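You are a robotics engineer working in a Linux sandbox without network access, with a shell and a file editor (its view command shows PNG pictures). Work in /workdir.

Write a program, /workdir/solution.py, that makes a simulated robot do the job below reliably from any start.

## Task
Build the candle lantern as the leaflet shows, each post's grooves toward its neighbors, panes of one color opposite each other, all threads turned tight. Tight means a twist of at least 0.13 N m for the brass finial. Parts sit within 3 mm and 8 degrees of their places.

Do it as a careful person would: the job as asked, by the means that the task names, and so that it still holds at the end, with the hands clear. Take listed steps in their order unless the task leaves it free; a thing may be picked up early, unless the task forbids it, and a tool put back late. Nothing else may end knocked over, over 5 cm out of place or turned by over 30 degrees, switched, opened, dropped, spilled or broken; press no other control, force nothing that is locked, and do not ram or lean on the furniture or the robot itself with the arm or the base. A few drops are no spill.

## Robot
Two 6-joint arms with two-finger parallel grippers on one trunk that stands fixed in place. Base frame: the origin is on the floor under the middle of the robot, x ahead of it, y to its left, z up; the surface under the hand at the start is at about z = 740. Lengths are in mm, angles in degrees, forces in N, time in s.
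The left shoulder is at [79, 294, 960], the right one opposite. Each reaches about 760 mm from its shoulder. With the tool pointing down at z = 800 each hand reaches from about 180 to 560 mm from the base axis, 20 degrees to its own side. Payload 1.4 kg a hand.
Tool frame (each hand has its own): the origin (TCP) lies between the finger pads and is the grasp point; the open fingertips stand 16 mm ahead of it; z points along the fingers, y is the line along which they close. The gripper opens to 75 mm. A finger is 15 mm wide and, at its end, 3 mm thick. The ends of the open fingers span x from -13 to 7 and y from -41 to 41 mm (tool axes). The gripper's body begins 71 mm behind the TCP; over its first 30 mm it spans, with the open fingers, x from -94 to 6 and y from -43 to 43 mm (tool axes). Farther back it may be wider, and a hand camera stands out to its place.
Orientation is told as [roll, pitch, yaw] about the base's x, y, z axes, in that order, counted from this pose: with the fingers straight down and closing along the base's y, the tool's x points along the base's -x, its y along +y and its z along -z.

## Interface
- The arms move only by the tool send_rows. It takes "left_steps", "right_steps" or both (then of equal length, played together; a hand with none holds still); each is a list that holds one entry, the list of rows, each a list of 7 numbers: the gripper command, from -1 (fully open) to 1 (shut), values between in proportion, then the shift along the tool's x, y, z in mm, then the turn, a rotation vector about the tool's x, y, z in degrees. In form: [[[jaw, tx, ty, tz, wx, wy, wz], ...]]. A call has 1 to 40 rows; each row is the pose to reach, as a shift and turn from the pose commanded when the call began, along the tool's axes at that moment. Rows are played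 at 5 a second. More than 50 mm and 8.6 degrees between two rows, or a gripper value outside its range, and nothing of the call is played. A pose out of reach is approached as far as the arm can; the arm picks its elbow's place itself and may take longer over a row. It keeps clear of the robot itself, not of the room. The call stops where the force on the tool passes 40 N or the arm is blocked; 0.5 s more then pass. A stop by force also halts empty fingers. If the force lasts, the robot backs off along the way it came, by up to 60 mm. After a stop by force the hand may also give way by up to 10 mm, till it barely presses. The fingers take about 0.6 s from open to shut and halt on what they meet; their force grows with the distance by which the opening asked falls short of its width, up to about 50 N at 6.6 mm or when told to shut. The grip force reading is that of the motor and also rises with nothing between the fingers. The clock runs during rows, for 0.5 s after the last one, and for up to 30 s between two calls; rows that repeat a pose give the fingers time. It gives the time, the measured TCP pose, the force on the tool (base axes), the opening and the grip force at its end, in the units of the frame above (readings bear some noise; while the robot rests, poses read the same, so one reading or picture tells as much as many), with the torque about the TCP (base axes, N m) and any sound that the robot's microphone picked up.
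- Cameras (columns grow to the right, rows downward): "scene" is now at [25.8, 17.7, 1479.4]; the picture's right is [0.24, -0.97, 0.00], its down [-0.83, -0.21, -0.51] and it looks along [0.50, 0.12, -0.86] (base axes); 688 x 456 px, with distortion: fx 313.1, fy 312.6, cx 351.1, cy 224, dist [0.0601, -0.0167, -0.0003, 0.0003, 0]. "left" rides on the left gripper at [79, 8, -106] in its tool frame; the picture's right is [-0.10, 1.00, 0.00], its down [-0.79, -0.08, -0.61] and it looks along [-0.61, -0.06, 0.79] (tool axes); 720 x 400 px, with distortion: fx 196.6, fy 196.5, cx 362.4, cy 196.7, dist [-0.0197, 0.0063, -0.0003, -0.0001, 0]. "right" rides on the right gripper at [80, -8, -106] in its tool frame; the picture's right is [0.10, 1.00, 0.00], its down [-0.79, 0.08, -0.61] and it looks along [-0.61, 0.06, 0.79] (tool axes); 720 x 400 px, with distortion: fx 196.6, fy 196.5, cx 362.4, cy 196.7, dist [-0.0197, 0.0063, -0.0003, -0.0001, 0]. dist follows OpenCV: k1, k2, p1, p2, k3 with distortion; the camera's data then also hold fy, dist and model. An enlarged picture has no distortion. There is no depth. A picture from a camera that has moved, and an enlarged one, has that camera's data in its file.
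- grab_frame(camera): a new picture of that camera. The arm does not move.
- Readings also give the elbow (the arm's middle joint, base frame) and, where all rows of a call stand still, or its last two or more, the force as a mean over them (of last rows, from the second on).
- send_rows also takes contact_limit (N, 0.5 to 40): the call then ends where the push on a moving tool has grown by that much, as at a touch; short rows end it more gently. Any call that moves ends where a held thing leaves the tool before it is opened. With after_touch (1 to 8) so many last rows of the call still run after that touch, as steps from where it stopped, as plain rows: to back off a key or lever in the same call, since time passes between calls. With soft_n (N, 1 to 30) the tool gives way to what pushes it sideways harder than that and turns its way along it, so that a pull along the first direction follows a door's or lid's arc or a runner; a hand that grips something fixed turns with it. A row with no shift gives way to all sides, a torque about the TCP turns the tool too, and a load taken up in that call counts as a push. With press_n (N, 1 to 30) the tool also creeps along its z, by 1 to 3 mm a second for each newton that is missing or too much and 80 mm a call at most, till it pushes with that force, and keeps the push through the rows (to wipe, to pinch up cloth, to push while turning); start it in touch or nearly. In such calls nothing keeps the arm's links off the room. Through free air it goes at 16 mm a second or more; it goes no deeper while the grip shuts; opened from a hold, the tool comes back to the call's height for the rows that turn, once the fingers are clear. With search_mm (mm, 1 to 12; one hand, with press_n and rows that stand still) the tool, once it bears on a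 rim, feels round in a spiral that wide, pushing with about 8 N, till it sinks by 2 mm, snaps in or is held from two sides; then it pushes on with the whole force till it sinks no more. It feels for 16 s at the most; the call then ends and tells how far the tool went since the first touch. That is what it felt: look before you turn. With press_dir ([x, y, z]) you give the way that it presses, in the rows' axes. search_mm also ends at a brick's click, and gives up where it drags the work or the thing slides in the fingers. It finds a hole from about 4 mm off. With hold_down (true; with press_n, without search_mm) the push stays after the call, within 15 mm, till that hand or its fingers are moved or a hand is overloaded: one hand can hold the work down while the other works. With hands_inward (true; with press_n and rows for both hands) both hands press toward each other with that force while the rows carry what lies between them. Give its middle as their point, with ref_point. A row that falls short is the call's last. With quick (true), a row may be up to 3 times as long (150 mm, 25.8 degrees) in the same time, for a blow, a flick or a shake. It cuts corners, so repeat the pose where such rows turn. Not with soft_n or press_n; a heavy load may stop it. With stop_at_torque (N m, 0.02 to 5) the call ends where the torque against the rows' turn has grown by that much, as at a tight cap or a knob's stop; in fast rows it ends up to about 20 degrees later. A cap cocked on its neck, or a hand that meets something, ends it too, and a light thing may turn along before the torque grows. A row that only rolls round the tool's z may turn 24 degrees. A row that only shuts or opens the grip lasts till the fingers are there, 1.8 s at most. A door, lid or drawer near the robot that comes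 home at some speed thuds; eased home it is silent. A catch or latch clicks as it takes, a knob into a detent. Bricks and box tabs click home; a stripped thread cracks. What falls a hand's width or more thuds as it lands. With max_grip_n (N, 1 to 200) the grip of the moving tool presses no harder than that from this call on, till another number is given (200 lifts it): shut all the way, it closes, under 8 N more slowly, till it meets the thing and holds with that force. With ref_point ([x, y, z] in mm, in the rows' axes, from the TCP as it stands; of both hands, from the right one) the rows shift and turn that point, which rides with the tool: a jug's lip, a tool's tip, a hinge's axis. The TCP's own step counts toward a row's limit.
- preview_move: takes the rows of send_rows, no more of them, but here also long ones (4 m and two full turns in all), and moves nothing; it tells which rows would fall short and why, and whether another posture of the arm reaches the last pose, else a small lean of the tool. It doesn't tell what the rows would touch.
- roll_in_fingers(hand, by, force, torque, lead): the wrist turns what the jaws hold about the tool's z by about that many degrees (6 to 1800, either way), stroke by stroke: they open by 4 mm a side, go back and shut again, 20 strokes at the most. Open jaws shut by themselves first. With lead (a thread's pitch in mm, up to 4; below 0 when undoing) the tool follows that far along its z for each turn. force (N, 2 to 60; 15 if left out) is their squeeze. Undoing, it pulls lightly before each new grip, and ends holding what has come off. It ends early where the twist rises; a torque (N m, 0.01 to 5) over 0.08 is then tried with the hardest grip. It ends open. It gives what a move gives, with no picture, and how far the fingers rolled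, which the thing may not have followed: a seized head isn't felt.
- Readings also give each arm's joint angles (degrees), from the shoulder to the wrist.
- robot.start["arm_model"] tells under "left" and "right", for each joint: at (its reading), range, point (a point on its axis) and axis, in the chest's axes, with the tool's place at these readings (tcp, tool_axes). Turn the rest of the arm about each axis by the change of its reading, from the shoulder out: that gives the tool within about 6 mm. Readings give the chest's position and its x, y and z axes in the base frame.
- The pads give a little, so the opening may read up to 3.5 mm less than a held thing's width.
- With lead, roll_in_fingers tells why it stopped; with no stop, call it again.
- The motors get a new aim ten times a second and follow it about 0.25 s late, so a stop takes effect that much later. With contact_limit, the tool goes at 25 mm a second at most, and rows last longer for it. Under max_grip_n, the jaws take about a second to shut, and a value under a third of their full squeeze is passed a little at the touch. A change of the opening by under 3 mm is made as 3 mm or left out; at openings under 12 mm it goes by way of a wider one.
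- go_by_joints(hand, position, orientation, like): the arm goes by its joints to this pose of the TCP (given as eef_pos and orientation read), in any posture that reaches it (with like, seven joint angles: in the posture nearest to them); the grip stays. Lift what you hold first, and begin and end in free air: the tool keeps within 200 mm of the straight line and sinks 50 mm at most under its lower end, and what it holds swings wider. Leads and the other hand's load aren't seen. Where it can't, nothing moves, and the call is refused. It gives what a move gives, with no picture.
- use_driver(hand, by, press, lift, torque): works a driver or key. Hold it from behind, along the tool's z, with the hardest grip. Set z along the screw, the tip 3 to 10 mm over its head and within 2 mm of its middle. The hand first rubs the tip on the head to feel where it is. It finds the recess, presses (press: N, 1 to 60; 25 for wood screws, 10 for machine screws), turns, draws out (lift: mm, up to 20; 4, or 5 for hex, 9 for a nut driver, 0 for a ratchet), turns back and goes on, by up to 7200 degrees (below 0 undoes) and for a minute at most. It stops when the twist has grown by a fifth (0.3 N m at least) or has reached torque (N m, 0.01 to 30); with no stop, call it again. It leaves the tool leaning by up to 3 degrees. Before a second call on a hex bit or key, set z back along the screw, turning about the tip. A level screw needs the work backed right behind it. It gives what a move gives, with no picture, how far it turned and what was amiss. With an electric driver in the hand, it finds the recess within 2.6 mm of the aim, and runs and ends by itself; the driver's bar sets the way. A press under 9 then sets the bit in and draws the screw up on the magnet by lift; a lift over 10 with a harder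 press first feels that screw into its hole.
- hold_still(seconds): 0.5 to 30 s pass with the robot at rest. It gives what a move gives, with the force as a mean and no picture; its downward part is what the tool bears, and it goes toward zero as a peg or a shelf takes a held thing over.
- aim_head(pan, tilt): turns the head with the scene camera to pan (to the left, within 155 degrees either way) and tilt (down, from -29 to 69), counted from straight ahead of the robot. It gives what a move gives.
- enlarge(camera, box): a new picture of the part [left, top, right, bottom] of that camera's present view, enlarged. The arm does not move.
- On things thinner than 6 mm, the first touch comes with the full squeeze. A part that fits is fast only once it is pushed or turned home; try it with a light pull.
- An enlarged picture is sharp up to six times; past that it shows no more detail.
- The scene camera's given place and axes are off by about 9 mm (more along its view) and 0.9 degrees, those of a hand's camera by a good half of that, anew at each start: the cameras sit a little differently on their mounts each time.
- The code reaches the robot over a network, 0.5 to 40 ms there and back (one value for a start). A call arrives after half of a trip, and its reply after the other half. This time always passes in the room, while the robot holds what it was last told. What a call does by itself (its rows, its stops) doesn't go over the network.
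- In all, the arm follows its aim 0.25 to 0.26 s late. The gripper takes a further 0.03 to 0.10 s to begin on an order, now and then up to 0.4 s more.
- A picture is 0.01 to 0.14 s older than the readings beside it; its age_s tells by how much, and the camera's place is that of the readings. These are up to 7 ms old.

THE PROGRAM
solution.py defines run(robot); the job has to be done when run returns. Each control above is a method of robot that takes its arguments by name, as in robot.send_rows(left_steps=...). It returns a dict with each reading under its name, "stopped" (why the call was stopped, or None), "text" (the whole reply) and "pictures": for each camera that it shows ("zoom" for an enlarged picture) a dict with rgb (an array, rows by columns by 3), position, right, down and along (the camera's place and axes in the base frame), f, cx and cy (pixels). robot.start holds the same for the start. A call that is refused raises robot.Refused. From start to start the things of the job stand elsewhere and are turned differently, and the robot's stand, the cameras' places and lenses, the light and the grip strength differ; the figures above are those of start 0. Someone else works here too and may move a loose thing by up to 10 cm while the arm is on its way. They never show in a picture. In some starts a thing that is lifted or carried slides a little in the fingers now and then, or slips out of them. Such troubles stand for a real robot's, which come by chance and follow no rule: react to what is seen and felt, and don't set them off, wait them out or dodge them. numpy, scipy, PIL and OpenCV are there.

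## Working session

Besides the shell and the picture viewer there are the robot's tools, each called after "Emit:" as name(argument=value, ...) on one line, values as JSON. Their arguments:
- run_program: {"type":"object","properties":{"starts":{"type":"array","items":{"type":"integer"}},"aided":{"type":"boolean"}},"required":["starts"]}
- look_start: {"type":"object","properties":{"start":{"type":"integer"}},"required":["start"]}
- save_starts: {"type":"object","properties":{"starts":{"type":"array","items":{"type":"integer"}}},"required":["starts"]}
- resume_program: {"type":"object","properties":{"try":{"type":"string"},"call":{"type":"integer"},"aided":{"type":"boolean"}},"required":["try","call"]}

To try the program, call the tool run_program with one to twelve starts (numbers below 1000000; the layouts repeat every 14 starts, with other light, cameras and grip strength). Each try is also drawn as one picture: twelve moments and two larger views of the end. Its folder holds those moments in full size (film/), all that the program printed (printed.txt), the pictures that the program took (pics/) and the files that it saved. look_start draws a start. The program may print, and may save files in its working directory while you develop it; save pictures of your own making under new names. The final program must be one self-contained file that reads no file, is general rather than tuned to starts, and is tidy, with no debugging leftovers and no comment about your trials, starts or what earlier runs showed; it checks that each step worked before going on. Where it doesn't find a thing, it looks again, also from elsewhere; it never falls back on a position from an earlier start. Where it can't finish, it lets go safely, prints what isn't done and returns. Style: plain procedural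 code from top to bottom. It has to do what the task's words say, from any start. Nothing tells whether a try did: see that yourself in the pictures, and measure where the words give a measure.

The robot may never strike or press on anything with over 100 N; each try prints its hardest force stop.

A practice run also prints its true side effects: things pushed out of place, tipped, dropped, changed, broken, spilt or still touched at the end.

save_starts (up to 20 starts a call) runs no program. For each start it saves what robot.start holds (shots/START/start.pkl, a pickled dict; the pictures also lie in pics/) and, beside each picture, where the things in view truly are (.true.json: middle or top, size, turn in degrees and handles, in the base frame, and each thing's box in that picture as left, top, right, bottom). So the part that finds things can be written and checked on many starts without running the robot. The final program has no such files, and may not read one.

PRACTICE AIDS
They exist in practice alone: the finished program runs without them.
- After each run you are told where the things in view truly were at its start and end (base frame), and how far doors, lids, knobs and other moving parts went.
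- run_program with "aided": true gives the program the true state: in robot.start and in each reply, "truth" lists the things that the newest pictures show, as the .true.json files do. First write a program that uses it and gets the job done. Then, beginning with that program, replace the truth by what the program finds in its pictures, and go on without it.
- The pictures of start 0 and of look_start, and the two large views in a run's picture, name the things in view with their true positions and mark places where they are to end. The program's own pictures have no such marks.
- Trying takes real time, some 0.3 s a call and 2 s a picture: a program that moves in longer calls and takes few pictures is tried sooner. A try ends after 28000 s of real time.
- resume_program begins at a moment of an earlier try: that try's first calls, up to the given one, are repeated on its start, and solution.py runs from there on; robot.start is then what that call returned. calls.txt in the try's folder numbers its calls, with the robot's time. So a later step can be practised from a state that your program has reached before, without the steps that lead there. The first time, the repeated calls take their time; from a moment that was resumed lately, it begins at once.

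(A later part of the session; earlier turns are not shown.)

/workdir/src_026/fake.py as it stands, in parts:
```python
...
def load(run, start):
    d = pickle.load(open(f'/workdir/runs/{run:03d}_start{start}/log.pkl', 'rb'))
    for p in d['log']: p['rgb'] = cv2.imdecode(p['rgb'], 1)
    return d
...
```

```bash
cd /workdir/src; cat tr.sh seg.sh rs.sh mk.sh; cat p9_job.py
```

```text
# tr.sh run start... : short trace
r=$1; shift
for s in "$@"; do echo "== $s"; grep -E "DROP|TROUBLE|  push|  tip_up|  nudge|recognise|carry [a-z]+ ?[a-z0-9]* ?[0-9]? (left|right)|END|GAVE|seek|ASTRAY|CRASH|STOP [^i]*(force|blocked)" /workdir/runs/${r}_start$s/trace.txt | grep -v "carry TROUBLE\|travel TROUBLE.*slipped\|take TROUBLE.*not where\|KeyError" | python3 -c "
import sys,re
last=None
for l in sys.stdin:
    l=re.sub(r' +',' ',l.rstrip()); l=re.sub(r'\.0\b','',l); l=re.sub(r'(\d)\.\d*(?=[ \]])',r'\1',l) if 'carry' in l else l; l=re.sub(r' real \d+$','',l)
    k=re.sub(r'[\d.]+','',l.split('TRUE')[0])+l.split('TRUE')[-1][:30]*('TRUE' in l)
    if k!=last: print(l[:150])
    last=k
"; done
# seg.sh run start from to [width]
grep -vE "feel_way|^ *[0-9]+ +[0-9]+s travel|  watch|STOP in row.*touch" /workdir/runs/$(printf %03d $((10#$1)))_start$2/trace.txt | sed 's/  */ /g; s/\.0\b//g' | awk -v a=$3 -v b=$4 '$1+0>=a && $1+0<=b && $1 ~ /^[0-9]+$/' | cut -c1-${5:-200}
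# rs.sh run start call [exp.py] : build a solution.py that resumes from a logged state
cat > /tmp/e_resume.py <<P
def begin(robot):
    d = pickle.load(open('/workdir/runs/$(printf %03d $1)_start$2/log.pkl', 'rb')); world.robot = robot
    restore(d['states'].get($3) or [e for e in d['log'] if e['call'] == $3][0]['state']); DEV.calls = $3
    for a in world.arms.values():
        for k, v in dict(goal=None, tries=0).items(): vars(a).setdefault(k, v)
def prepare(): pass
P
[ -n "$4" ] && cat $4 >> /tmp/e_resume.py
sh mk.sh /tmp/e_resume.py
cd /workdir/src; cat p[0-9]*.py x_dev.py $1 > ../solution.py; python3 -m py_compile ../solution.py
# ---------------------------------------------------------------- the job

SITE_MIDDLE = np.array([335., 0, TABLE])
TWINS = {'post': QUARTERS[:1], 'frame': QUARTERS, 'pink pane': QUARTERS[::2], 'teal pane': QUARTERS[::2],
         'cup': ANY_TURN, 'candle': ANY_TURN, 'finial': ANY_TURN}


def need(body):
    if not found(body):
        raise Trouble('the %s is not in sight' % body.name, body)
    return body


def move_best(bodies, goal):
    """Carries the one of these bodies to the goal for which that is easiest. Gives whether there was a way."""
    plans = [(choose(need(body), goal), body) for body in bodies]
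    plans = [(plan, body) for plan, body in plans if plan]
    if plans:
        plan, body = min(plans, key=lambda pair: pair[0].cost)
        carry(body, goal, plan)
    return bool(plans)


def footprint(body, T):
    outline = line_points(rim(body.shape.box[:4, :2], 0), 12)[0]
    return apply(T, np.vstack([outline, outline * .5]))


def free_places(body, lane):
    """Some free places on the table within easy reach, clear of the lantern's site and of a lane, and their costs."""
    radius = body.shape.radius
    places = WORK_AREA[(room_on_table(WORK_AREA) > radius + 25) & (np.abs(distance_to_arms(WORK_AREA) - 370) < 130)]
    places = places[(np.abs(places - world.site)[:, :2].max(1) > 115 + radius) & (np.abs(places[:, 1]) < 470) & (places[:, 0] > 230)]
    room = floor_points([body]).query(places[:, :2])[0] - radius
    costs = length(places - spot(body)) / 300 + np.maximum(70 - room, 0) / 20 + (np.abs(places[:, 1]) < 130) * (places[:, 0] > world.site[0])
    costs += 2 * (np.abs(places - world.site)[:, :2] < (85 + radius, 215 + radius)).all(1) * (places[:, 1] * spot(world.bodies['rack'])[1] > 0)
    costs[(room < 12) | (cKDTree(lane).query(places)[0] < 85 + radius)] = np.inf
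    best = []
    while len(best) < 10 and np.isfinite(costs).any():
        best.append((*places[costs.argmin()], costs.min()))
        costs[length(places - best[-1][:3]) < 40] = np.inf
    best = np.reshape(best, (-1, 4))
    return best[:, :3], best[:, 3]


def set_aside(body, lane=NOWHERE[None, :3, 3]):
    """Stands a body on a free part of the table, but a pane in the rack if it can. Gives whether there was a way.

    A fallen part may be let go at a lean from which it rights itself, or else be laid on its side for another grip.
    """
    rack = world.bodies['rack']
    if body.kind in PANES:
        slots = targets(rack, vacant(SLOT_SEATS, family(rack)[1:])[:, None] @ QUARTERS[::2], RACK_TOP - RACK_FLOOR)
        if found(rack) and move_best([body], slots):
            return True
        if not holder_of(body):
            return False
    places, costs = free_places(body, lane)
    leans = RIGHTING[body.kind].leans if body.fallen else ()
    ways = (LEFT, -LEFT) if body.kind in ROUND else (LEFT, -LEFT, AHEAD, -AHEAD)
    attitudes = np.array([np.eye(3)] + [about(way, lean) for lean in leans for way in ways])
    turns = about(UP, yaw_of(where(body)) + ALL_ROUND[::2])[:, None] @ attitudes
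    poses = pose(places[:, None, None], turns) @ pose(-body.shape.middle)
    poses = raised(poses, TABLE - (poses[..., 2, :3] @ np.vstack(body.shape.solids).T).min(-1) - poses[..., 2, 3])
    outward = unit((places - [min(map(shoulder, SIDE), key=lambda s: length(s - p)) for p in places]) * (1, 1, 0))
    awkward = np.maximum((poses[..., :3, 2] * outward[:, None, None]).sum(-1), 0)
    return len(places) and move_best([body], targets(None, poses, costs=costs[:, None, None] + lean_of(poses) / 15 + 2 * awkward * (lean_of(poses) > 60)))


def insist(done, text, *bodies):
    if not done:
        raise Trouble('there is no way to ' + text % tuple(b.name for b in bodies), *bodies[:1])


def choose_site():
    """A place for the base that both arms reach well and where few things have to make room."""
    base = world.bodies['base']
    sites = SITE_MIDDLE + np.stack(np.meshgrid(np.arange(-35, 90, 10), np.arange(-80, 81, 10), 0), -1).reshape(-1, 3)
    costs = (length(sites - SITE_MIDDLE) / 70) ** 2 + 100. * (room_on_table(footprint(base, pose(sites))).min(-1) < 12)
    for body in things():
        if body.parent is None and found(body) and body is not base:
            gap = site_gap(body, sites)
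            if body.kind in ROUND + ('frame',):
                costs += 1.5 * (gap < 30)
            else:
                costs += 100. * (gap < 15) + (np.maximum(110 - gap, 0) / 50) ** 2
    return sites[costs.argmin()]


def site_gap(body, sites):
    return np.abs(footprint(body, where(body)) - sites[..., None, :])[..., :2].max(-1).min(-1) - 70


def stand_base():
    """Brings the base to where both arms reach it, square to the robot."""
    base = need(world.bodies['base'])
    if length(spot(base) - world.site) < 25 and abs(wrap(yaw_of(where(base)), 90)) < 7 and not (base.dropped or base.fallen):
        return False
    for body in things(*ROUND, 'frame'):
        if found(body) and body.parent is None and site_gap(body, world.site) < 25:
            insist(set_aside(body), 'set the %s aside', body)
            return True
    insist(move_best([base], targets(None, pose(world.site) @ QUARTERS)), 'move the %s', base)
    return True


def in_lantern(*kinds):
    return [b for b in things(*kinds) if b.parent is world.bodies['base']]


def seated(body, seat):
    """Whether a part sits in this seat. One that has fallen into it has to be taken up and set down properly."""
    miss = miss_of(body, world.bodies['base'], seat @ TWINS[body.kind][np.abs(wrap(yaw_of(inverse(seat @ TWINS[body.kind]) @ body.local))).argmin()])
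    sunk = 8 * (body.kind == 'finial')
    near = length(miss[:2]) < 2.6 and -2.2 - sunk < miss[2] < 2.2 and length(miss[3:5]) < 5 and abs(miss[5]) < 6
    return near and not body.dropped


def in_place(kind, seats):
    return [b for b in in_lantern(kind) if any(seated(b, seat) for seat in seats)]


def vacant(seats, parts):
    return np.array([seat for seat in seats if all(length(b.local[:2, 3] - seat[:2, 3]) > 30 for b in parts)]).reshape(-1, 4, 4)


def fit_parts(kind, seats=None):
    """Sets the next part of this kind into one of the seats."""
    base, seats = need(world.bodies['base']), SEATS[kind] if seats is None else seats
    right = in_place(kind, seats)
    if len(right) == len(things(kind)):
        return False
    loose = [need(b) for b in things(kind) if not any(b is r for r in right)]
    loose = [b for b in loose if b.parent is base or b.fallen] or loose
    if not move_best(loose, targets(base, vacant(seats, right)[:, None] @ TWINS[kind], ENTRY[kind])):
        bring_nearer(loose[0])
    return True


def bring_nearer(body):
    if body.parent is world.bodies['rack']:
        drag_rack()
    else:
        insist(set_aside(body) or lies_flat(body) and raise_pane(body) or body.parent is None and nudge(body), 'reach the %s', body)


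def fit_posts():
    """Puts the next post on a rod, or turns one that is on its rod until its grooves face its neighbours."""
    base, posts = need(world.bodies['base']), in_lantern('post')
    for post in posts:
        seat = SEATS['post'][length(SEATS['post'][:, :2, 3] - post.local[:2, 3]).argmin()]
        if not seated(post, seat):
            turns = np.array([0.] if abs(wrap(yaw_of(seat) - yaw_of(post.local))) < 135 else [0., 90, -90])
            insist(move_best([post], targets(base, seat @ upright(yaw=turns), 8, 2. * (turns != 0), True)), 'turn the %s', post)
            return True
    loose = [need(b) for b in things('post') if b.parent is not base]
    if not loose:
        resurvey()
        return len(in_place('post', SEATS['post'])) < 4
    if not move_best(loose, targets(base, vacant(SEATS['post'], posts)[:, None] @ QUARTERS, ENTRY['post'], (0, 3, 4, 3))):
        bring_nearer(loose[0])
    return True


def fit_panes(kind):
    """Panes of one colour go opposite each other."""
    sides = SEATS[kind]
    for pane in in_lantern(*PANES)[:1]:
        side = length(sides[:, :2, 3] - pane.local[:2, 3]).argmin()
        sides = sides[(side + (pane.kind != kind)) % 2::2]
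    return fit_parts(kind, sides)


def rack_goal(ends, costs):
    """Those of the poses to which the rack can be dragged straight without touching anything."""
    rack = world.bodies['rack']
    ways = where(rack) @ from_six(to_six(inverse(where(rack)) @ ends)[:, None] * np.linspace(.2, 1, 5)[:, None])
    points = footprint(rack, ways)
    gaps = floor_points([rack]).query(points[..., :2], distance_upper_bound=50)[0].min(-1)
    free = (gaps > np.linspace(4, 14, 5)).all(-1) & (room_on_table(points).min((1, 2)) > 5)
    best = np.argsort(np.where(free, costs, np.inf))[:min(free.sum(), 40)]
    return targets(None, ends[best], 0, costs[best], True)


def drag_rack():
    """Drags the rack just so far that its panes are within reach."""
    rack = world.bodies['rack']
    if world.rack_home is None:
        world.rack_home = where(rack)
    moves = world.random.uniform(-1, 1, (3000, 3)) * (300, 300, 65) * world.random.uniform(.15, 1, (3000, 1))
    ends = upright(spot(rack) + moves * (1, 1, 0), yaw_of(where(rack)) + moves[:, 2])
    costs, tilts = length(moves * (1, 1, 2)) / 100, np.array([0, 15, 30, 40, 50])
    grasps = pinches([(0, 0, PANE_HEIGHT - 12)], (0, 180), tilts, 0)
    for pane in family(rack)[1:]:
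        picks = ends[:, None] @ pane.local @ grasps
        picks = np.stack([picks, raised(picks, 45)], -3)
        costs += np.min([(strain(hand, picks) + np.repeat(tilts, 2) / 100).min(-1) for hand in SIDE], 0) / 2
    insist(move_best([rack], rack_goal(ends[np.isfinite(costs)], costs[np.isfinite(costs)])), 'draw the %s nearer', rack)


def return_rack():
    if world.rack_home is None:
        return False
    rack = need(world.bodies['rack'])
    miss = miss_of(rack, None, world.rack_home)
    if length(miss[:2]) < 32 and abs(miss[5]) < 16:
        return False
    moves = world.random.uniform(-1, 1, (200, 3)) * (16, 16, 9)
    ends = world.rack_home @ upright(moves * (1, 1, 0), moves[:, 2])
    insist(move_best([rack], rack_goal(ends, length(moves) / 30)), 'push the %s back', rack)
    return True


def tighten_finials():
    loose = [finial for finial in in_lantern('finial') if not finial.tight]
    if loose:
        screw_down(loose[0])
    return bool(loose)


def prepare():
    first_survey()
    world.rack_home = None
    for hand in SIDE:
        calibrate(hand)
    resurvey()
    world.site = choose_site()


STEPS = [('stand the base within reach', stand_base),
         ('set the cup into the recess', fit_parts, 'cup'),
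         ('stand the candle in the cup', fit_parts, 'candle'),
         ('slide the posts onto the rods', fit_posts),
         ('slide in the pink panes', fit_panes, 'pink pane'),
         ('slide in the teal panes', fit_panes, 'teal pane'),
         ('put the rack back', return_rack),
         ('lay on the top frame', fit_parts, 'frame'),
         ('put on the finials', fit_parts, 'finial'),
         ('turn the finials tight', tighten_finials)]


def finish_carrying():
    """Brings a load that is still in a hand to its goal. One that keeps giving trouble is set down and inspected."""
    for hand, arm in world.arms.items():
        load = load_of(hand)
        if load:
            arm.tries += 1
            if arm.tries > 2 or not move_best([load], arm.goal):
                load.fallen = load.kind in RESTING
                insist(set_aside(load), 'set the %s down', load)
            return True
    return False


def tidy_up():
    """Stands a fallen part up again. Panes are picked up when their turn comes."""
    if world.bodies['base'].fallen:
        return stand_base()
    return any(set_aside(body) or nudge(body) for body in standing() if body.fallen and body.kind not in PANES)


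def persist(step, *arguments):
    """Repeats a step until it has nothing left to do. A step gives True when it has acted."""
    troubles, suspects = 0, []
    for _ in range(50):
        try:
            if suspects:
                regroup(suspects.pop())
            if not (finish_carrying() or tidy_up() or step(*arguments)):
                return
        except Trouble as trouble:
            troubles, suspects = troubles + 1, [trouble.suspect]
            if troubles > 11:
                raise
            print('Trying again:', trouble)
    raise Trouble('the step does not come to an end')


def clear_hands():
    """Puts down what the hands still hold and swings them aside."""
    for hand in SIDE:
        for action in (back_out, put_down, park):
            try:
                action(hand)
            except Trouble as trouble:
                print('The %s hand:' % hand, trouble)


def put_down(hand):
    """Sets a load aside or, failing that, lowers it onto what is under it and lets go, though not beside the table."""
    for _ in range(2):
        with suppress(Trouble):
            if load_of(hand):
                set_aside(load_of(hand))
    load = load_of(hand)
    if load:
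        insist(room_on_table(middle_of(load.kind, where(load))) > 30, 'let go of the %s safely', load)
        feel_way(hand, raised(hand_pose(hand), TABLE - skin_points([load])[:, 2].min()), 3, 4)
        release(hand, None)
        back_out(hand)


def run(robot):
    begin(robot)
    undone = [text for text, *_ in STEPS]
    try:
        prepare()
        for _, step, *arguments in STEPS:
            persist(step, *arguments)
            undone.pop(0)
    except Trouble as trouble:
        print('Giving up: %s. Not done: %s.' % (trouble, '; '.join(undone)))
    clear_hands()
```

```bash
cd /workdir/src; sh tr.sh 057 121 125 131; tail -5 ../runs/057_start129/trace.txt | cut -c1-300; tail -20 ../runs/057_start129/printed.txt | cut -c1-300
```

```text
== 121
 88 108s carry frame right tilt 10 cost 4 to [ 552 -380 740 -0 -0 -143]
 100 128s DROP frame [ 528.3 -304.1 816.9]
 129 161s recognise frame True [ 527.8 -304.3 745. ] lean 0 None score 2.37 TRUE []
 131 177s carry base left tilt 20 cost 0 to [350 0 740 -0 -0 -90]
 151 207s carry cup left tilt 25 cost 2 to [ 0 0 16 0 0 -60]
 194 253s carry candle left tilt 30 cost 0 to [ 0 0 19 0 0 -75]
 244 308s carry post 3 right tilt 50 cost 1 to [-50 -50 15 0 0 0]
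 286 359s recognise post 3 True [549.7 -45.8 749.9] lean 90 fallen None score 1.68 TRUE []
 288 374s carry post 3 right tilt 60 cost 3 to [ 354 -416 740 -0 -0 -123]
 313 423s recognise post 3 True [ 354.8 -417.8 802. ] lean 0 None score 0.88 TRUE []
 313 423s carry post 3 right tilt 30 cost 0 to [-50 -50 15 0 0 0]
 371 490s carry post 0 left tilt 50 cost 1 to [-50 50 15 -0 -0 -90]
 433 556s carry post 2 right tilt 55 cost 1 to [ 50 -50 15 0 0 90]
 451 581s DROP post 2 [387.3 -47. 918.1]
 478 612s recognise post 2 True [ 378.3 -152. 751.8] lean 88 fallen None score 1.74 TRUE []
 480 627s carry post 2 right tilt 60 cost 1 to [ 354 -416 740 -0 -0 -95]
 504 670s recognise post 2 True [ 356.6 -415.9 802. ] lean 0 None score 0.87 TRUE []
 504 670s carry post 2 right tilt 30 cost 0 to [ 50 -50 15 0 0 90]
 561 738s carry post 1 left tilt 55 cost 4 to [ 50 50 15 -0 -0 -90]
 621 803s carry post 1 right tilt 20 cost 0 to [ 50 50 15 0 0 180]
 653 842s carry pane 0 left tilt 25 cost 0 to [ -0 -50 20 0 0 180]
 702 901s carry pane 1 left tilt 35 cost 0 to [ 0 50 20 0 0 180]
 758 968s carry pane 2 left tilt 30 cost 0 to [-50 0 20 -0 -0 -90]
 774 990s DROP pane 2 [527.1 429.7 785.7]
 801 1022s recognise pane 2 True [523.9 423.1 807.6] lean 5 fallen None score 0.77 TRUE []
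 803 1036s carry pane 2 left tilt 30 cost 0 to [-50 0 20 -0 -0 -90]
 859 1111s carry rack left tilt 40 cost 1 to [496 431 740 -0 -0 -98]
 876 1137s carry pane 3 left tilt 50 cost 1 to [ 50 -0 20 -0 -0 -90]
 931 1213s carry frame right tilt 10 cost 1 to [ 0 0 139 -0 -0 -90]
 982 1285s carry finial 1 right tilt 15 cost 2 to [ 50 50 154 0 0 -60 ]
1038 1372s carry finial 0 right tilt 25 cost 2 to [ -50 -50 154 -0 -0 -120 ]
1088 1447s carry finial 2 right tilt 15 cost 2 to [ 50 -50 154 0 0 45 ]
1132 1515s carry finial 3 right tilt 25 cost 2 to [-50 50 154 0 0 45 ]
1172 1587s END real 2312 cpu 201 MB 432
== 125
 94 110s carry cup left tilt 20 cost 1 to [276 454 740 0 0 -60]
 113 142s carry finial 2 left tilt 15 cost 3 to [438 154 740 0 0 -60]
 125 166s DROP finial 2 [343. 115.7 809.2]
 154 200s recognise finial 2 True [316. 137.3 750.4] lean 89 fallen None score 1.72 TRUE []
 156 213s carry finial 2 left tilt 50 cost 3 to [ 435 151 742 -18 -6 -138]
 180 254s recognise finial 2 True [438.9 153.9 752.6] lean 0 None score 1.72 TRUE []
 180 254s carry base left tilt 30 cost 0 to [330 0 740 -0 -0 -90]
 200 289s carry cup left tilt 25 cost 2 to [ 0 0 16 0 0 -45]
 243 340s carry candle left tilt 30 cost 0 to [ 0 0 19 0 0 -75]
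 293 395s carry post 0 right tilt 30 cost 0 to [ 50 -50 15 0 0 90]
 311 418s DROP post 0 [477.6 -85.1 803.3]
 338 449s recognise post 0 True [ 489.8 -135.4 756.6] lean 85 fallen None score 1.08 TRUE []
 340 465s carry post 0 right tilt 70 cost 2 to [ 318 -464 740 0 0 -58]
 366 518s recognise post 0 True [ 319.4 -462.1 802. ] lean 0 None score 1.11 TRUE []
 366 518s carry post 3 right tilt 30 cost 0 to [ 50 -50 15 0 0 90]
 411 582s carry post 0 right tilt 35 cost 1 to [ 50 50 15 0 0 180]
 455 641s carry post 2 right tilt 45 cost 1 to [-50 -50 15 0 0 0]
 505 701s carry post 1 right tilt 40 cost 4 to [-50 50 15 0 0 -0]
 522 723s DROP post 1 [ 539.3 -195.9 792.5]
 549 754s recognise post 1 True [ 540.5 -196.3 816.6] lean 0 holder score 0.68 TRUE []
 551 770s carry post 1 right tilt 45 cost 1 to [-50 50 15 -0 -0 -90]
 612 834s carry post 1 left tilt 20 cost 0 to [-50 50 15 -0 -0 -90]
 644 870s carry pane 0 left tilt 25 cost 0 to [ -0 -50 20 0 0 180]
 656 887s DROP pane 0 [345.2 302.8 770.5]
 671 900s carry pane 0 left tilt 25 cost 0 to [ -0 -50 20 0 0 180]
 705 944s carry pane 1 left tilt 35 cost 0 to [ 0 50 20 0 0 180]
 755 1008s carry pane 2 left tilt 25 cost 0 to [-50 0 20 -0 -0 -90]
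 811 1081s carry pane 3 left tilt 35 cost 1 to [ 50 -0 20 -0 -0 -90]
 855 1138s carry frame right tilt 10 cost 1 to [ 0 0 139 0 0 90]
 899 1191s carry finial 1 right tilt 15 cost 1 to [ 50 50 154 0 0 30 ]
 943 1250s carry finial 0 right tilt 15 cost 1 to [-50 -50 154 0 0 -30 ]
 981 1298s carry finial 2 left tilt 15 cost 2 to [ 50 -50 154 0 0 120 ]
1019 1350s carry finial 3 right tilt 30 cost 2 to [-50 50 154 0 0 -30 ]
1059 1415s END real 2065 cpu 190 MB 380
== 131
 101 121s recognise candle True [303.2 360. 774. ] lean 0 None score 1.03 TRUE []
 103 136s carry frame right tilt 10 cost 6 to [ 372 -362 740 -0 -0 -117]
 122 164s carry base left tilt 30 cost 0 to [340 -20 740 -0 -0 -90]
 143 198s carry cup left tilt 25 cost 2 to [ 0 0 16 -0 -0 -150]
 154 213s DROP cup [465.3 271.7 775. ]
 183 251s recognise cup True [464.8 272.1 749. ] lean 0 None score 2.30 TRUE []
 185 267s carry cup left tilt 25 cost 2 to [ 0 0 16 0 0 180]
 228 318s carry candle left tilt 30 cost 0 to [ 0 0 19 0 0 135]
 272 382s carry post 3 right tilt 30 cost 0 to [-50 -50 15 0 0 0]
 322 439s carry post 2 right tilt 30 cost 0 to [ 50 -50 15 0 0 90]
 367 494s carry post 1 right tilt 35 cost 1 to [-50 50 15 -0 -0 -90]
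 411 546s carry post 0 right tilt 45 cost 4 to [ 50 50 15 -0 -0 -90]
 452 598s carry post 0 right tilt 20 cost 0 to [ 50 50 15 0 0 180]
 484 635s carry pane 0 left tilt 35 cost 0 to [ -0 -50 20 0 0 180]
 501 659s DROP pane 0 [374.6 346.2 809.6]
 528 688s recognise pane 0 True [477.2 323.3 757.1] lean 78 fallen None score 1.80 TRUE []
 549 736s push [484.9 309.9 742.5 -70.9 90. ] []
 549 736s nudge True
 549 736s carry finial 0 left tilt 15 cost 3 to [ 300 238 740 -0 -0 -180]
 603 820s push [414.5 268.9 742.5 -38.1 90. ] []
 633 858s push [405. 140.2 742.5 17.7 90. ] []
 675 922s recognise pane 0 True [365.8 110.2 742.5] lean 90 fallen None score 1.33 TRUE []
 675 922s tip_up TROUBLE the pane 0 did not stand up
 701 963s recognise pane 0 True [365.7 111.1 742.5] lean 90 fallen None score 2.18 TRUE []
 729 1020s tip_up [366. 51. 799.7 3.7 0.1] []
 729 1020s carry pane 0 right tilt 40 cost 2 to [ 50 -0 20 -0 -0 -90]
 774 1081s carry pane 1 left tilt 35 cost 0 to [-50 0 20 -0 -0 -90]
 824 1153s carry pane 2 left tilt 35 cost 0 to [ -0 -50 20 0 0 180]
 868 1212s carry pane 3 left tilt 40 cost 0 to [ 0 50 20 0 0 180]
 886 1238s DROP pane 3 [561.6 399.1 792.7]
 913 1268s recognise pane 3 True [544.8 262.8 742.5] lean 90 fallen None score 2.22 TRUE []
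 915 1284s carry finial 2 left tilt 15 cost 3 to [396 280 740 0 0 -90]
 949 1336s push [532.5 188.2 742.5 -5.6 90. ] []
 963 1357s push [456. 156.1 742.5 27.7 90. ] []
 978 1377s push [371.2 135.3 742.5 -0.2 90. ] []
1020 1433s recognise pane 3 True [372. 50.6 799.9] lean 0 fallen None score 1.45 TRUE []
1020 1433s tip_up [372. 50.6 799.9 -66.3 0.1] []
1020 1433s carry pane 3 right tilt 50 cost 6 to [ 0 50 20 0 0 0]
1071 1505s carry frame right tilt 10 cost 1 to [ 0 0 139 0 0 0]
1102 1540s DROP frame [327. -29.6 903.5]
1105 1544s feel_way TROUBLE the frame slipped out of the fingers
1133 1580s recognise frame False TRUE []
1135 1586s watch TROUBLE the right arm was stopped: stopped in row 6 (right hand): the force on the tool passed its limit at 67 N (the readings are fr
1135 1586s resurvey TROUBLE the right arm was stopped: stopped in row 6 (right hand): the force on the tool passed its limit at 67 N (the readings are
1135 1586s regroup TROUBLE the right arm was stopped: stopped in row 6 (right hand): the force on the tool passed its limit at 67 N (the readings are 
1139 1605s ASTRAY [ -7.6 -1.9 -10.9 1.9 -0.7 -1.6] [-87.2 -15.8 103.6 62.7 90.3 -5.3] [-85.8 -15.5 100.5 64.5 92.9 -5.7] ["right joints allow a turn a
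1140 1606s ASTRAY [ -7.6 -1.8 -11. 1.9 -0.8 -1.6] [-87.2 -15.8 103.6 62.7 90.3 -5.3] [-85.8 -15.6 100.6 64.4 92.9 -5.7] ['stops so far: 1, the hardest
1157 1608s seek_from_above ['base']
2101 2713s GAVE UP the base is not in sight
2101 2713s persist TROUBLE the base is not in sight
2101 2713s END real 3517 cpu 572 MB 491
 816 1059s   look l n3 pane 2 0.74/397 base 0.85/309 drift 0.4/0.2 off 0.3 slide [  -0.2   -0.1   -0.6   -0.1 -155.9    0.2] miss [  0.2  -0.8 111.   -0.1  -0.1   0.3]
 817 1064s   feel_way left 0.0 [-0.6  1.1 -0.5]
 818 1067s    STOP in row 9 touch  [0.1 0.  0.8]
 818 1067s   feel_way left 2.9 [0.1 0.  0.8]
 824 1071s   look l n3 base 0.85/393 pane 2 0.91/172 drift 1.0/0.2 off 0.6 at [-50.    0.8  19.9   0.   -0.1 -90.2]
Trying again: the finial 1 slipped out of the fingers
Trying again: the post 2 slipped out of the fingers
Trying again: the pane 0 slipped out of the fingers
Trying again: the pane 1 slipped out of the fingers
Trying again: a pose is out of reach
```

```bash
cd /workdir/src; cat x_dev.py e_drop.py
```

```text
# ---- dev hooks
import pickle, time, os
cv2.setNumThreads(1)
np.set_printoptions(precision=1, suppress=True, linewidth=200)
LOG = []; STATES = {}; DEV = Record(calls=0, t0=time.time(), pics=[], out=None)
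def say(*a):
    if DEV.out: DEV.out.write('%4d %4.0fs ' % (DEV.calls, world.reply['clock']) + ' '.join(map(str, a)) + '\n'); DEV.out.flush()
def state():
    return pickle.dumps(dict(bodies={n: (b.kind, b.local, b.parent and b.parent.name, {k: v for k, v in vars(b).items() if k not in ('hints', 'name', 'kind', 'local', 'parent', 'shape')}) for n, b in world.bodies.items()},
        arms={h: {k: (vars(v) if k == 'errors' else v) for k, v in vars(a).items() if k not in ('body', 'grip')} for h, a in world.arms.items()},
        lenses={c: vars(l) for c, l in world.lenses.items()}, reply={a: v for a, v in world.reply.items() if a not in ('pictures', 'text', 'truth')},
        rest={k: v for k, v in vars(world).items() if k not in ('bodies', 'arms', 'lenses', 'reply', 'robot', 'last', 'note', 'truth')}))
def restore(s):
    s = pickle.loads(s); world.bodies = {}; vars(world).update(s['rest']); world.reply = s['reply']; world.lenses = {c: Record(**l) for c, l in s['lenses'].items()}
    for n, (k, T, p, x) in s['bodies'].items(): vars(add_body(n, k, T)).update(x)
    for n, (k, T, p, x) in s['bodies'].items(): world.bodies[n].parent = p and world.bodies[p]
    world.arms = {h: Record(**dict(a, errors=Record(**a['errors'])), body=world.bodies[h + ' hand'], grip=world.bodies[h + ' grip']) for h, a in s['arms'].items()}
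    note_readings()
_command = command
def command(name, **k):
    r = _command(name, **k); DEV.calls += 1
    if DEV.calls > getattr(DEV, 'last_call', 1e9): raise KeyError('enough')
    if 'truth' in r:
        fresh = r['truth']; world.truth = fresh + [t for t in getattr(world, 'truth', []) if DEV.calls - t.get('call', 0) < 6 and all(t['centre'] != u['centre'] for u in fresh)]
        for t in fresh: t['call'] = DEV.calls
    if name == 'enlarge':
        p = r['pictures']['zoom']; DEV.pics.append(dict({a: p[a] for a in ('f', 'cx', 'cy', 'position', 'right', 'down', 'along')}, cam=k['camera'], rgb=cv2.imencode('.jpg', p['rgb'], [1, 93])[1]))
    else:
        snd = [l for l in r['text'].splitlines() if not l.startswith(('left_', 'right_', 'clock', 'chest', 'head', 'stopped')) and 'joints allow' not in l]
        if r['stopped'] or snd: say('   STOP', (r['stopped'] or '').split('(')[0][8:] + 'touch' if 'as was asked' in (r['stopped'] or '') else r['stopped'], snd or '', *[world.arms[h].force for h in SIDE if h + '_steps' in k])
    return r
def traced(name, before=None, after=None, keep=False):
    f = globals()[name]
    def g(*a, **k):
        if before: say(name, *before(*a, **k))
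        st, n, calls = keep and state(), len(DEV.pics), DEV.calls
        try:
            r = f(*a, **k)
            if after: say('  ' + name, *after(r, *a, **k))
            return r
        except Trouble as t:
            say('  ' + name, 'TROUBLE', t); raise
        finally:
            if keep: LOG.append(dict(f=name, call=calls, args=[getattr(x, 'name', x if isinstance(x, str) else None) for x in a], state=st, pics=DEV.pics[n:], after=state()))
    globals()[name] = g
def dev_look(r, hand, subject):
    res = DEV.fit; arm = world.arms[hand]; load = load_of(hand); o = [hand[0], 'n%d' % len(r)]
    for b in {id(x): x for x in (load, subject and lineage(subject)[-1], subject) if x}.values(): o.append('%s %.2f/%d' % (b.name, res.share.get(b.name, -1), res.count.get(b.name, -1)))
    o += ['drift %.1f/%.1f' % tuple(length(to_six(inverse(tool_at0(hand)) @ hand_pose(hand)).reshape(2, 3))), 'off %.1f' % length(read_pose(hand)[:3, 3] - arm.aim[:3, 3])]
    if load: o += ['slide', to_six(arm.grip.local)]
    if load and getattr(DEV, 'goal', None): o += ['miss', miss_of(load, DEV.goal[0].parent, DEV.goal[1])]
    elif subject: o += ['at', to_six(subject.local)]
    return o
_fit = fit
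def fit(*a, **k):
    r = _fit(*a, **k)
    if not getattr(DEV, 'quiet', 0): DEV.fit = r
    return r
_sound_height = sound_height
def sound_height(*a, **k):
    DEV.quiet = 1
    try: return _sound_height(*a, **k)
    finally: DEV.quiet = 0
def tool_at0(hand): return arm_errors(hand, world.arms[hand].errors.values).root @ chain(hand, world.arms[hand].joints)[0]
def dev_carry(body, goal, plan):
    DEV.goal = (goal, plan.target); STATES[DEV.calls] = state()
    return body.name, plan.hand, 'tilt %.0f cost %.1f' % (np.degrees(np.arccos(np.clip(-plan.grasp[2, 2], -1, 1))), plan.cost), 'to', to_six(plan.target), 'real %d' % (time.time() - DEV.t0)
def dev_start():
    DEV.out = open('trace.txt', 'w')
    traced('look', None, dev_look, True); traced('carry', dev_carry); traced('regroup', lambda s: (s and s.name, STATES.__setitem__(DEV.calls, state()) or ''))
    traced('find', None, lambda r, p, b: (b.name, spot(b), '%.2f' % DEV.fit.overall)); traced('watch', None, lambda r, h, p, a, q=None, ignore=(): (h, 'dist %.0f along %.2f' % (length(spot(world.bodies[h]) - p.mean(0)), abs(a @ (spot(world.bodies[h]) - p.mean(0))) / length(spot(world.bodies[h]) - p.mean(0))))); traced('resurvey', None, None, True)
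    traced('feel_way', None, lambda r, h, T, s, l: ('left %.1f' % r, world.arms[h].force)); traced('take', None, lambda r, b, p: ('width', world.arms[p.hand].opening))
    traced('calibrate', None, lambda r, h: (world.arms[h].errors.values,)); traced('travel'); traced('felt_twist', None, lambda r, h, n: ('%.2f' % r, 'grip', world.reply[h + '_finger_force'])); traced('screw_down', lambda f: (f.name, STATES.__setitem__(DEV.calls, state()) or '')); traced('seek_from_above', lambda l: ([b.name for b in l],)); hunt_hooks()
    traced('persist', lambda step, *a: (step.__name__, STATES.__setitem__(DEV.calls, state()) or ''))
    for n, a in globals().get('MORE', {}).items(): traced(n, *a)
TRUTH = {}
def pack(p): return dict(robot=p.robot, cam=p.camera.name, f=p.f, cx=p.centre[0], cy=p.centre[1], rgb=cv2.imencode('.jpg', np.clip(p.rgb, 0, 255).astype(np.uint8), [1, 93])[1])
def true_near(body):
    key = {'candle': 'pillar', 'post': 'grooved', 'finial': 'finial'}.get(body.kind, body.kind)
    c = [t for t in getattr(world, 'truth', []) if key in t['name'] and 'holder' not in t['name'] and (key != 'cup' or 'pillar' not in t['name'])]
    m = middle_of(body.kind, where(body)) if found(body) else None
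    c = [t for t in c if t['tilt'] > 4] or c if m is None else sorted(c, key=lambda t: length(m - t['centre']))[:1]
    return [(t['centre'], t['yaw'], t['tilt']) for t in c]
def hunt_hooks():
    global recognise, find_lost, likeliest
    r0, f0, l0 = recognise, find_lost, likeliest
    def likeliest(pictures, body, *a):
        DEV.guesses = g = l0(pictures, body, *a)
        say('   likeliest', body.name, len(pictures), g.scores.round(2).tolist(), *[np.append(middle_of(body.kind, T), lean_of(T)).round() for T in g.poses[:3]]); return g
    def recognise(pictures, body, T, least):
        e = dict(f='recognise', call=DEV.calls, body=body.name, T=T, state=state(), pics=[pack(p) for p in pictures], truth=getattr(world, 'truth', None)); LOG.append(e)
        r = r0(pictures, body, T, least); e['after'] = state()
        say('  recognise', body.name, r, *([middle_of(body.kind, where(body)), 'lean %.0f' % lean_of(where(body)), 'fallen' * int(body.fallen), body.parent and body.parent.name, 'score %.2f' % DEV.guesses.score(where(body))] if r else []), 'TRUE', true_near(body)); return r
    def find_lost(picture, lost, *a):
        LOG.append(dict(f='find_lost', call=DEV.calls, lost=[b.name for b in lost], state=state(), pics=[pack(picture)], truth=getattr(world, 'truth', None)))
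        say('  find_lost', picture.camera.name, [(b.name, true_near(b)) for b in lost if not found(b)]); f0(picture, lost, *a)
def dump():
    STATES[DEV.calls] = state()
    pickle.dump(dict(log=LOG, states=STATES), open('log.pkl', 'wb')); import resource; say('END real %d cpu %d MB %d' % (time.time() - DEV.t0, time.process_time(), resource.getrusage(0).ru_maxrss // 1024))
_astray = astray
def astray(hand, aim, give):
    r = _astray(hand, aim, give)
    if r: say('   ASTRAY', to_six(inverse(aim) @ read_pose(hand)), solve_joints(hand, aim), world.arms[hand].readings, [l for l in world.reply['text'].splitlines() if not l.startswith(('left_', 'right_', 'clock', 'chest', 'head'))])
    return r
_run = run
def run(robot):
    dev_start()
    try: _run(robot)
    except Exception as e:
        import traceback; say('CRASH', traceback.format_exc()); print('CRASH', repr(e)[:200])
    finally: dump()
def from_truth(t):
    g = lambda n: [x for x in t if n in x['name']]
    at = lambda x, z=0: upright([x['centre'][0], x['centre'][1], TABLE + z], x['yaw'])
    for n in ('base', 'frame', 'cup', 'pillar'):
        for x in g(n): add_body(n.replace('pillar', 'candle'), n.replace('pillar', 'candle'), at(x))
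    for i, x in enumerate(g('finial')): add_body('finial %d' % i, 'finial', at(x))
    for n, par, z in (('grooved', 'holder', 12), ('pane', 'rack', 8)):
        if not g(n): continue
        p = add_body(par, par, upright([*np.mean([x['centre'] for x in g(n)], 0)[:2], TABLE], g(n)[0]['yaw']))
        for i, x in enumerate(g(n)):
            k = 'post' if n == 'grooved' else x['name']
            b = add_body('%s %d' % (k, i), k, at(x, z)); attach(b, p)
            if z == 8: y = min(SLOTS, key=lambda y: abs(y - b.local[1, 3])); b.local = pose((0, y, 8), about([1, 0, 0], -2.2 * np.sign(b.local[1, 3] - y)))
def draw(picture, bodies=None, scale=1, pixels=4):
    im = cv2.resize(np.clip(picture.rgb, 0, 255).astype(np.uint8), None, fx=scale, fy=scale, interpolation=cv2.INTER_CUBIC); faces = blockers(picture)
    for b in bodies or things():
        seen, n = edges_in(picture, b, faces, pixels)
        for x, y in np.round((project(picture, seen) + .5) * scale - .5).astype(int): im[y, x] = (0, 255, 255) if 'teal' not in b.kind else (255, 0, 0)
    return im
def shot(name, points, cams=('left', 'right', 'scene'), pad=16):
    for c in cams:
        if c == 'scene' or in_view(c, hand_pose(c), points).any():
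            cv2.imwrite('shot_%s_%s.jpg' % (name, c), draw(snap(c, points, pad), standing())[..., ::-1])
def truth_of(key): return [(t['centre'], t['yaw'], t['tilt']) for t in getattr(world, 'truth', []) if key in t['name']]
def pl(b): return np.append(middle_of(b.kind, where(b)), [np.degrees(np.angle(as_numbers(where(b))[1] ** 2)) / 2, lean_of(where(b))]) if found(b) else None
MORE = dict(push=(lambda b, p, m: (b.name, p.hand, 'cost %.1f' % p.cost, pl(b), '->', middle_of(b.kind, m @ where(b)), 'turn %.0f' % yaw_of(m), STATES.__setitem__(DEV.calls, state()) or ''), lambda r, b, p, m: (pl(b), true_near(b))),
            tip_up=(lambda p, q: (q.hand, 'cost %.1f' % q.cost, misfit(q, *as_numbers(where(p))), STATES.__setitem__(DEV.calls, state()) or ''), lambda r, p, q: (pl(p), true_near(p))),
            touch_down=(None, lambda r, *a: ('%.1f' % r,)), nudge=(lambda b: (b.name, pl(b)), lambda r, b: (r,)))
# practice: let go of loads at random moments
DROP = Record(at=None, rng=None, limit=5200, count=0, most=4, chance={'cup': .1, 'candle': .1, 'post': .1, 'pink pane': .3, 'teal pane': .3, 'frame': .3, 'finial': .2})
_play = play
def play(hand, joints, give=10., **options):
    load = load_of(hand)
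    if load and DROP.at is not None and not np.isnan(joints).any():
        n, DROP.at = DROP.at, DROP.at - len(joints)
        if n < len(joints):
            if n > 0 and _play(hand, joints[:n], give, **options): return 'stopped'
            DROP.at = None; say('DROP', load.name, spot(load)); set_jaws(hand, HANDLING[load.kind].width + 9, 2); set_jaws(hand, 0, 1); rest(); return 'the held thing left the tool'
    return _play(hand, joints, give, **options)
_take = take
def take(body, plan):
    DROP.at = None; r = _take(body, plan)
    if DROP.count < DROP.most and DROP.rng.uniform() < DROP.chance.get(body.kind, 0) and body.last is None and not world.arms[plan.hand].goal.direct:
        DROP.count += 1; DROP.at = int(DROP.rng.uniform(6, 34))
    return r
_persist = persist
def persist(step, *a):
    try: _persist(step, *a)
    except Trouble as t: say('GAVE UP', t); raise
_regroup = regroup
def regroup(s):
    if time.time() - DEV.t0 > DROP.limit: raise KeyError('time')
    _regroup(s)
_carry = carry
def carry(*a):
    if time.time() - DEV.t0 > DROP.limit: raise KeyError('time')
    _carry(*a)
_begin = begin
def begin(robot):
    _begin(robot); seed = int(abs(sum(robot.start['left_eef_pos']) + 3 * sum(robot.start['right_eef_pos'])) * 10); DROP.rng = np.random.default_rng(seed)
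    STEPS.pop()
```

```bash
cd /workdir/runs/057_start121; ls . film | head -60; cat printed.txt; ls /workdir/start0/pics; python3 -c "
import json
d=json.load(open('/workdir/start0/pics/000_scene.true.json')) if __import__('os').path.exists('/workdir/start0/pics/000_scene.true.json') else None
print(json.dumps(d)[:3000])"
```

```text
.:
calls.txt
film
film.png
log.pkl
pics
printed.txt
solution.py
trace.txt

film:
00_0s.png
01_51s.png
02_91s.png
03_160s.png
04_257s.png
05_368s.png
06_566s.png
07_744s.png
08_921s.png
09_1141s.png
10_1339s.png
11_1587s.png
Trying again: the frame slipped out of the fingers
Trying again: the post 3 slipped out of the fingers
Trying again: the post 2 slipped out of the fingers
Trying again: the pane 2 slipped out of the fingers
000_left.json
000_left.png
000_right.json
000_right.png
000_scene.json
000_scene.png
null
```

```bash
cd /workdir/src; cat p2_shapes.py
```

```text
# ---------------------------------------------------------------- shapes
# A shape has convex solids (for hiding, colour and clearance) and the edges that show in pictures.

BALL = 52.
CORNERS = np.array([(1, 1), (-1, 1), (-1, -1), (1, -1)])
BASE_TOP, POCKET_FLOOR, RECESS_FLOOR, ROD_TOP, ROD_PITCH = 20., 15., 16., 159., 50.
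POST_HEIGHT, PANE_HEIGHT, FRAME_HEIGHT, CUP_FLOOR = 124., 119., 10., 3.
HOLDER_TOP, RACK_FLOOR, RACK_TOP = 12., 8., 28.
SLOTS = (-67.5, -22.5, 22.5, 67.5)
PANES = ('pink pane', 'teal pane')
ROUND = ('cup', 'candle', 'finial')
QUARTERS = upright(yaw=np.arange(0., 360, 90))
PEG_SEATS = pose([(x, 0, HOLDER_TOP) for x in (-75, -25, 25, 75)])
SLOT_SEATS = pose([(0, y, RACK_FLOOR) for y in SLOTS])
# The places of the parts in the lantern. A finial's is where it stands on its rod before it is turned.
SEATS = {'cup': pose([(0, 0, RECESS_FLOOR)]),
         'candle': pose([(0, 0, RECESS_FLOOR + CUP_FLOOR)]),
         'post': QUARTERS @ pose((-ROD_PITCH, -ROD_PITCH, POCKET_FLOOR)),
         'frame': pose([(0, 0, POCKET_FLOOR + POST_HEIGHT)]),
         'finial': QUARTERS @ pose((-ROD_PITCH, -ROD_PITCH, ROD_TOP - 4.5)),
         **dict.fromkeys(PANES, QUARTERS @ pose((0, ROD_PITCH, BASE_TOP)))}


def rectangle(half_x, half_y, x=0., y=0.):
    return CORNERS * (half_x, half_y) + (x, y)


def circle(radius, x=0., y=0., count=12):
    angle = np.arange(count) * 2 * np.pi / count
    return np.column_stack([x + radius * np.cos(angle), y + radius * np.sin(angle)])


def all_round(count):
    """Directions spread evenly over the sphere."""
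    z, angle = np.linspace(-1, 1, count), 2.4 * np.arange(count)
    return np.column_stack([np.sqrt(1 - z ** 2) * np.cos(angle), np.sqrt(1 - z ** 2) * np.sin(angle), z])


def at_height(outline, z):
    return np.column_stack([outline, np.full(len(outline), z)])


def prism(outline, low, high):
    return np.vstack([at_height(outline, low), at_height(outline, high)])


def rim(outline, z):
    points = at_height(outline, z)
    return list(zip(points, np.roll(points, -1, 0)))


def ring(radius, z, x=0., y=0.):
    return rim(circle(radius, x, y, int(16 + 4 * radius)), z)


def cage(outline, low, high, bevel=.4):
    low, high = low + bevel, high - bevel
    return rim(outline, low) + rim(outline, high) + list(zip(at_height(outline, low), at_height(outline, high)))


def line_points(lines, spacing=1.):
    """Points along lines, and the direction of the line at each."""
    points, ways = [np.zeros((0, 3))], [np.zeros((0, 3))]
    for start, end in np.array(lines, float):
        count = max(int(length(end - start) / spacing), 1)
        points.append(start + (end - start) * (np.arange(count)[:, None] + .5) / count)
        ways.append(np.tile((end - start) / length(end - start), (count, 1)))
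    return np.vstack(points), np.vstack(ways)


def faces_of(corners):
    """The planes of a convex solid, as rows of normal and offset."""
    planes = ConvexHull(corners).equations
    return planes[np.unique(planes.round(4) + 0., axis=0, return_index=True)[1]]


def skin_of(corners, spacing=7.):
    """Points spread over a convex solid."""
    points = []
    for a, b, c in corners[ConvexHull(corners).simplices]:
        count = int(np.ceil(max(length(a - b), length(b - c), length(c - a)) / spacing * 1.5))
        i, j = np.array([(i, j) for i in range(count + 1) for j in range(count + 1 - i)]).T / count
        points.append(a + i[:, None] * (b - a) + j[:, None] * (c - a))
    points = np.vstack(points)
    return points[np.unique((points // spacing).astype(int), axis=0, return_index=True)[1]]


def shape(colour, solids, lines=(), tubes=(), balls=()):
    """Tubes are upright, as x, y, low, high and radius; balls lie on the axis, as height and radius."""
    outer = [prism(circle(r, x, y), low, high) for x, y, low, high, r in tubes]
    outer += [all_round(12) * r + height * UP for height, r in balls]
    solids = [np.asarray(solid, float) for solid in solids] + outer
    corners = np.vstack(solids)
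    low, high = corners.min(0), corners.max(0)
    skins = [skin_of(solid) for solid in solids]
    points, ways = line_points(lines) if len(lines) else (np.zeros((0, 3)),) * 2
    box = prism(rectangle(*(high - low)[:2] / 2, *(high + low)[:2] / 2), low[2], high[2])
    return Record(colour=colour, solids=solids, faces=[faces_of(solid) for solid in solids], skin=np.vstack(skins),
                  paint=np.vstack(skins[:max(len(solids) - len(outer), 1)]), points=points, ways=ways, tubes=tubes,
                  balls=balls, box=box, middle=(low + high) / 2, radius=length(high - low) / 2)


def base_shape():
    lines = cage(rectangle(69.8, 69.8), 0, BASE_TOP) + ring(26.1, BASE_TOP - .4)
    for x, y in CORNERS * ROD_PITCH:
        lines += rim(rectangle(10.85, 10.85, x, y), BASE_TOP - .4) + ring(1.5, ROD_TOP - .2, x, y)
    rods = [(x, y, BASE_TOP, ROD_TOP - 1, 2.25) for x, y in CORNERS * ROD_PITCH]
    return shape('walnut', [prism(rectangle(70, 70), 0, BASE_TOP)], lines, rods)


def frame_shape():
    lines = cage(rectangle(70, 70), 0, FRAME_HEIGHT) + cage(rectangle(38.2, 38.2), 0, FRAME_HEIGHT)
    for x, y in CORNERS * ROD_PITCH:
        lines += ring(3.45, FRAME_HEIGHT - .4, x, y)
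    bars = [rectangle(70, 16, 0, 54 * s) for s in (1, -1)] + [rectangle(16, 70, 54 * s, 0) for s in (1, -1)]
    return shape('walnut', [prism(bar, 0, FRAME_HEIGHT) for bar in bars], lines)


def post_shape():
    """The grooves are in the faces toward +x and +y."""
    g, d = 3., 4.5
    outline = np.array([(-10, -10), (10, -10), (10, -g), (d, -g), (d, g), (10, g), (10, 10), (g, 10), (g, d), (-g, d),
                        (-g, 10), (-10, 10)])
    blocks = [rectangle((x + 10) / 2, (y + 10) / 2, (x - 10) / 2, (y - 10) / 2) for x, y in ((d, d), (10, -g), (-g, 10))]
    blocks.append(rectangle((10 - g) / 2, (10 - g) / 2, (10 + g) / 2, (10 + g) / 2))
    lines = cage(outline * .992, 0, POST_HEIGHT) + ring(2.8, POST_HEIGHT)
    return shape('pine', [prism(block, 0, POST_HEIGHT) for block in blocks], lines)


def block_shape(colour, blocks):
    return shape(colour, [prism(*block) for block in blocks], sum((cage(*block) for block in blocks), []))


def rack_shape():
    ridges = [(rectangle(55, 4.4, 0, y + 7.5 * s), RACK_FLOOR, RACK_TOP) for y in SLOTS for s in (1, -1)]
    return block_shape('pine', [(rectangle(55, 90), 0, RACK_FLOOR)] + ridges)


def leaflet_shape():
    """A leaning board; its origin lies under the dark square of its view from above."""
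    def on_board(points):
        return apply(pose((-101, -26, 1), about([1, 0, 0], 54)), at_height(np.array(points, float), 0))

    lines = [((-203, v), (203, v)) for v in (7, 94, 181, 268)] + [((u, 94), (u, 268)) for u in (-101, 101)]
    lines += [((u, 7), (u, 268)) for u in (-203, 0, 203)]
    for corners in (rectangle(210, 148.5, 0, 148.5), rectangle(35, 34.5, 101, 44)):
        lines += list(zip(corners, np.roll(corners, 1, 0)))
    board = on_board(rectangle(210, 148.5, 0, 148.5))
    form = shape('walnut', [np.vstack([board, board * (1, 1, 0)])], [on_board(line) for line in lines])
    form.paint = on_board(np.vstack([circle(radius, 101, 44, 24) for radius in (18, 24, 30)]))
    return form


@lru_cache
def hand_shape(side, opening):
    solids = [prism(rectangle(50, 43, -44), -90, -70), prism(circle(30, -44), -140, -90),
              prism(rectangle(14, 19, -81), -112, -90), prism(circle(50, -46), -200, -140),
              prism(rectangle(46, 9, 30, 5 * side), -132, -118), prism(rectangle(17, 14, 85, 8 * side), -141, -107)]
    for s in (1, -1):
        flip = np.array([1, s, 1])
        sections = [(16, -6, 5, 2.5), (-6, -20, 7, 5.5), (-40, -60, 8, 19), (-56, -94, 8, 24), (-71, -94, 8, 24)]
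        slices = [at_height(np.array([(x, opening / 2 + y) for x in (low, high) for y in (0, thick)]), z) * flip
                  for z, low, high, thick in sections]
        solids += [np.vstack(slices[:2]), np.vstack(slices[1:3]), np.vstack(slices[2:])]
    solids.append(prism(rectangle(50, opening / 2 + 1, -44), -71, -61))
    return shape('grey', solids)


SHAPES = {
    'base': base_shape(),
    'frame': frame_shape(),
    'post': post_shape(),
    'holder': block_shape('pine', [(rectangle(100, 28), 0, HOLDER_TOP)]),
    'rack': rack_shape(),
    'leaflet': leaflet_shape(),
    'pink pane': block_shape('pink', [(rectangle(44.5, 2.5), 0, PANE_HEIGHT)]),
    'teal pane': block_shape('teal', [(rectangle(44.5, 2.5), 0, PANE_HEIGHT)]),
    'cup': shape('brass', [], ring(24.7, .3) + ring(24.7, 18) + ring(22.4, 18), [(0, 0, 0, 18, 24.8)]),
    'candle': shape('ivory', [], ring(19.8, .3) + ring(19.7, 67.7), [(0, 0, 0, 68, 20)]),
    'finial': shape('brass', [], ring(10.6, .2) + ring(10.6, 12), [(0, 0, 0, 12, 10.7)], [(18.9, 6.3)]),
}
TOP_GRID = np.stack(np.meshgrid(*[np.linspace(-16, 16, 65)] * 2, POST_HEIGHT + .5, indexing='ij'), -1)[:, :, 0]


# ---------------------------------------------------------------- the model of the table
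# A body lies at the pose "local" in its parent: on the table, in a holder, in the lantern or in a hand.

NOWHERE = pose((0, 0, -1e4))


def add_body(name, kind, local, parent=None):
    world.bodies[name] = Record(name=name, kind=kind, shape=SHAPES.get(kind), local=local, parent=parent,
                                last=None, hints=[], sought=False, fallen=False, dropped=False, tight=False)
    return world.bodies[name]


def where(body):
    return body.local if body.parent is None else where(body.parent) @ body.local


def put(body, T):
    body.local = T if body.parent is None else inverse(where(body.parent)) @ T


def attach(body, parent):
    T = where(body)
    body.parent = parent
    put(body, T)


def lineage(body):
    return [] if body is None else [body] + lineage(body.parent)


def family(root):
    """A body with all that it carries."""
    return [b for b in world.bodies.values() if b.shape and any(a is root for a in lineage(b))]


def things(*kinds):
    return [b for b in world.bodies.values() if b.kind in (kinds or SHAPES)]


def spot(body):
    return where(body)[:3, 3]


def found(body):
    return spot(body)[2] > 0


def lose(body):
    """Notes that a body has to be looked for."""
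    if found(body):
        body.last, body.hints, body.sought = where(body), [], False
    body.parent, body.local, body.fallen, body.tight = None, NOWHERE, False, False


def skin_points(bodies):
    return np.vstack([apply(where(b), b.shape.skin) for b in bodies] + [np.zeros((0, 3))])


def standing_but(ignore):
    return [b for b in standing() if not any(b is i for i in ignore)]


def standing():
    """The things that are known to be on the table or on each other."""
    return [b for b in things() if found(b) and lineage(b)[-1].kind != 'hand']
```

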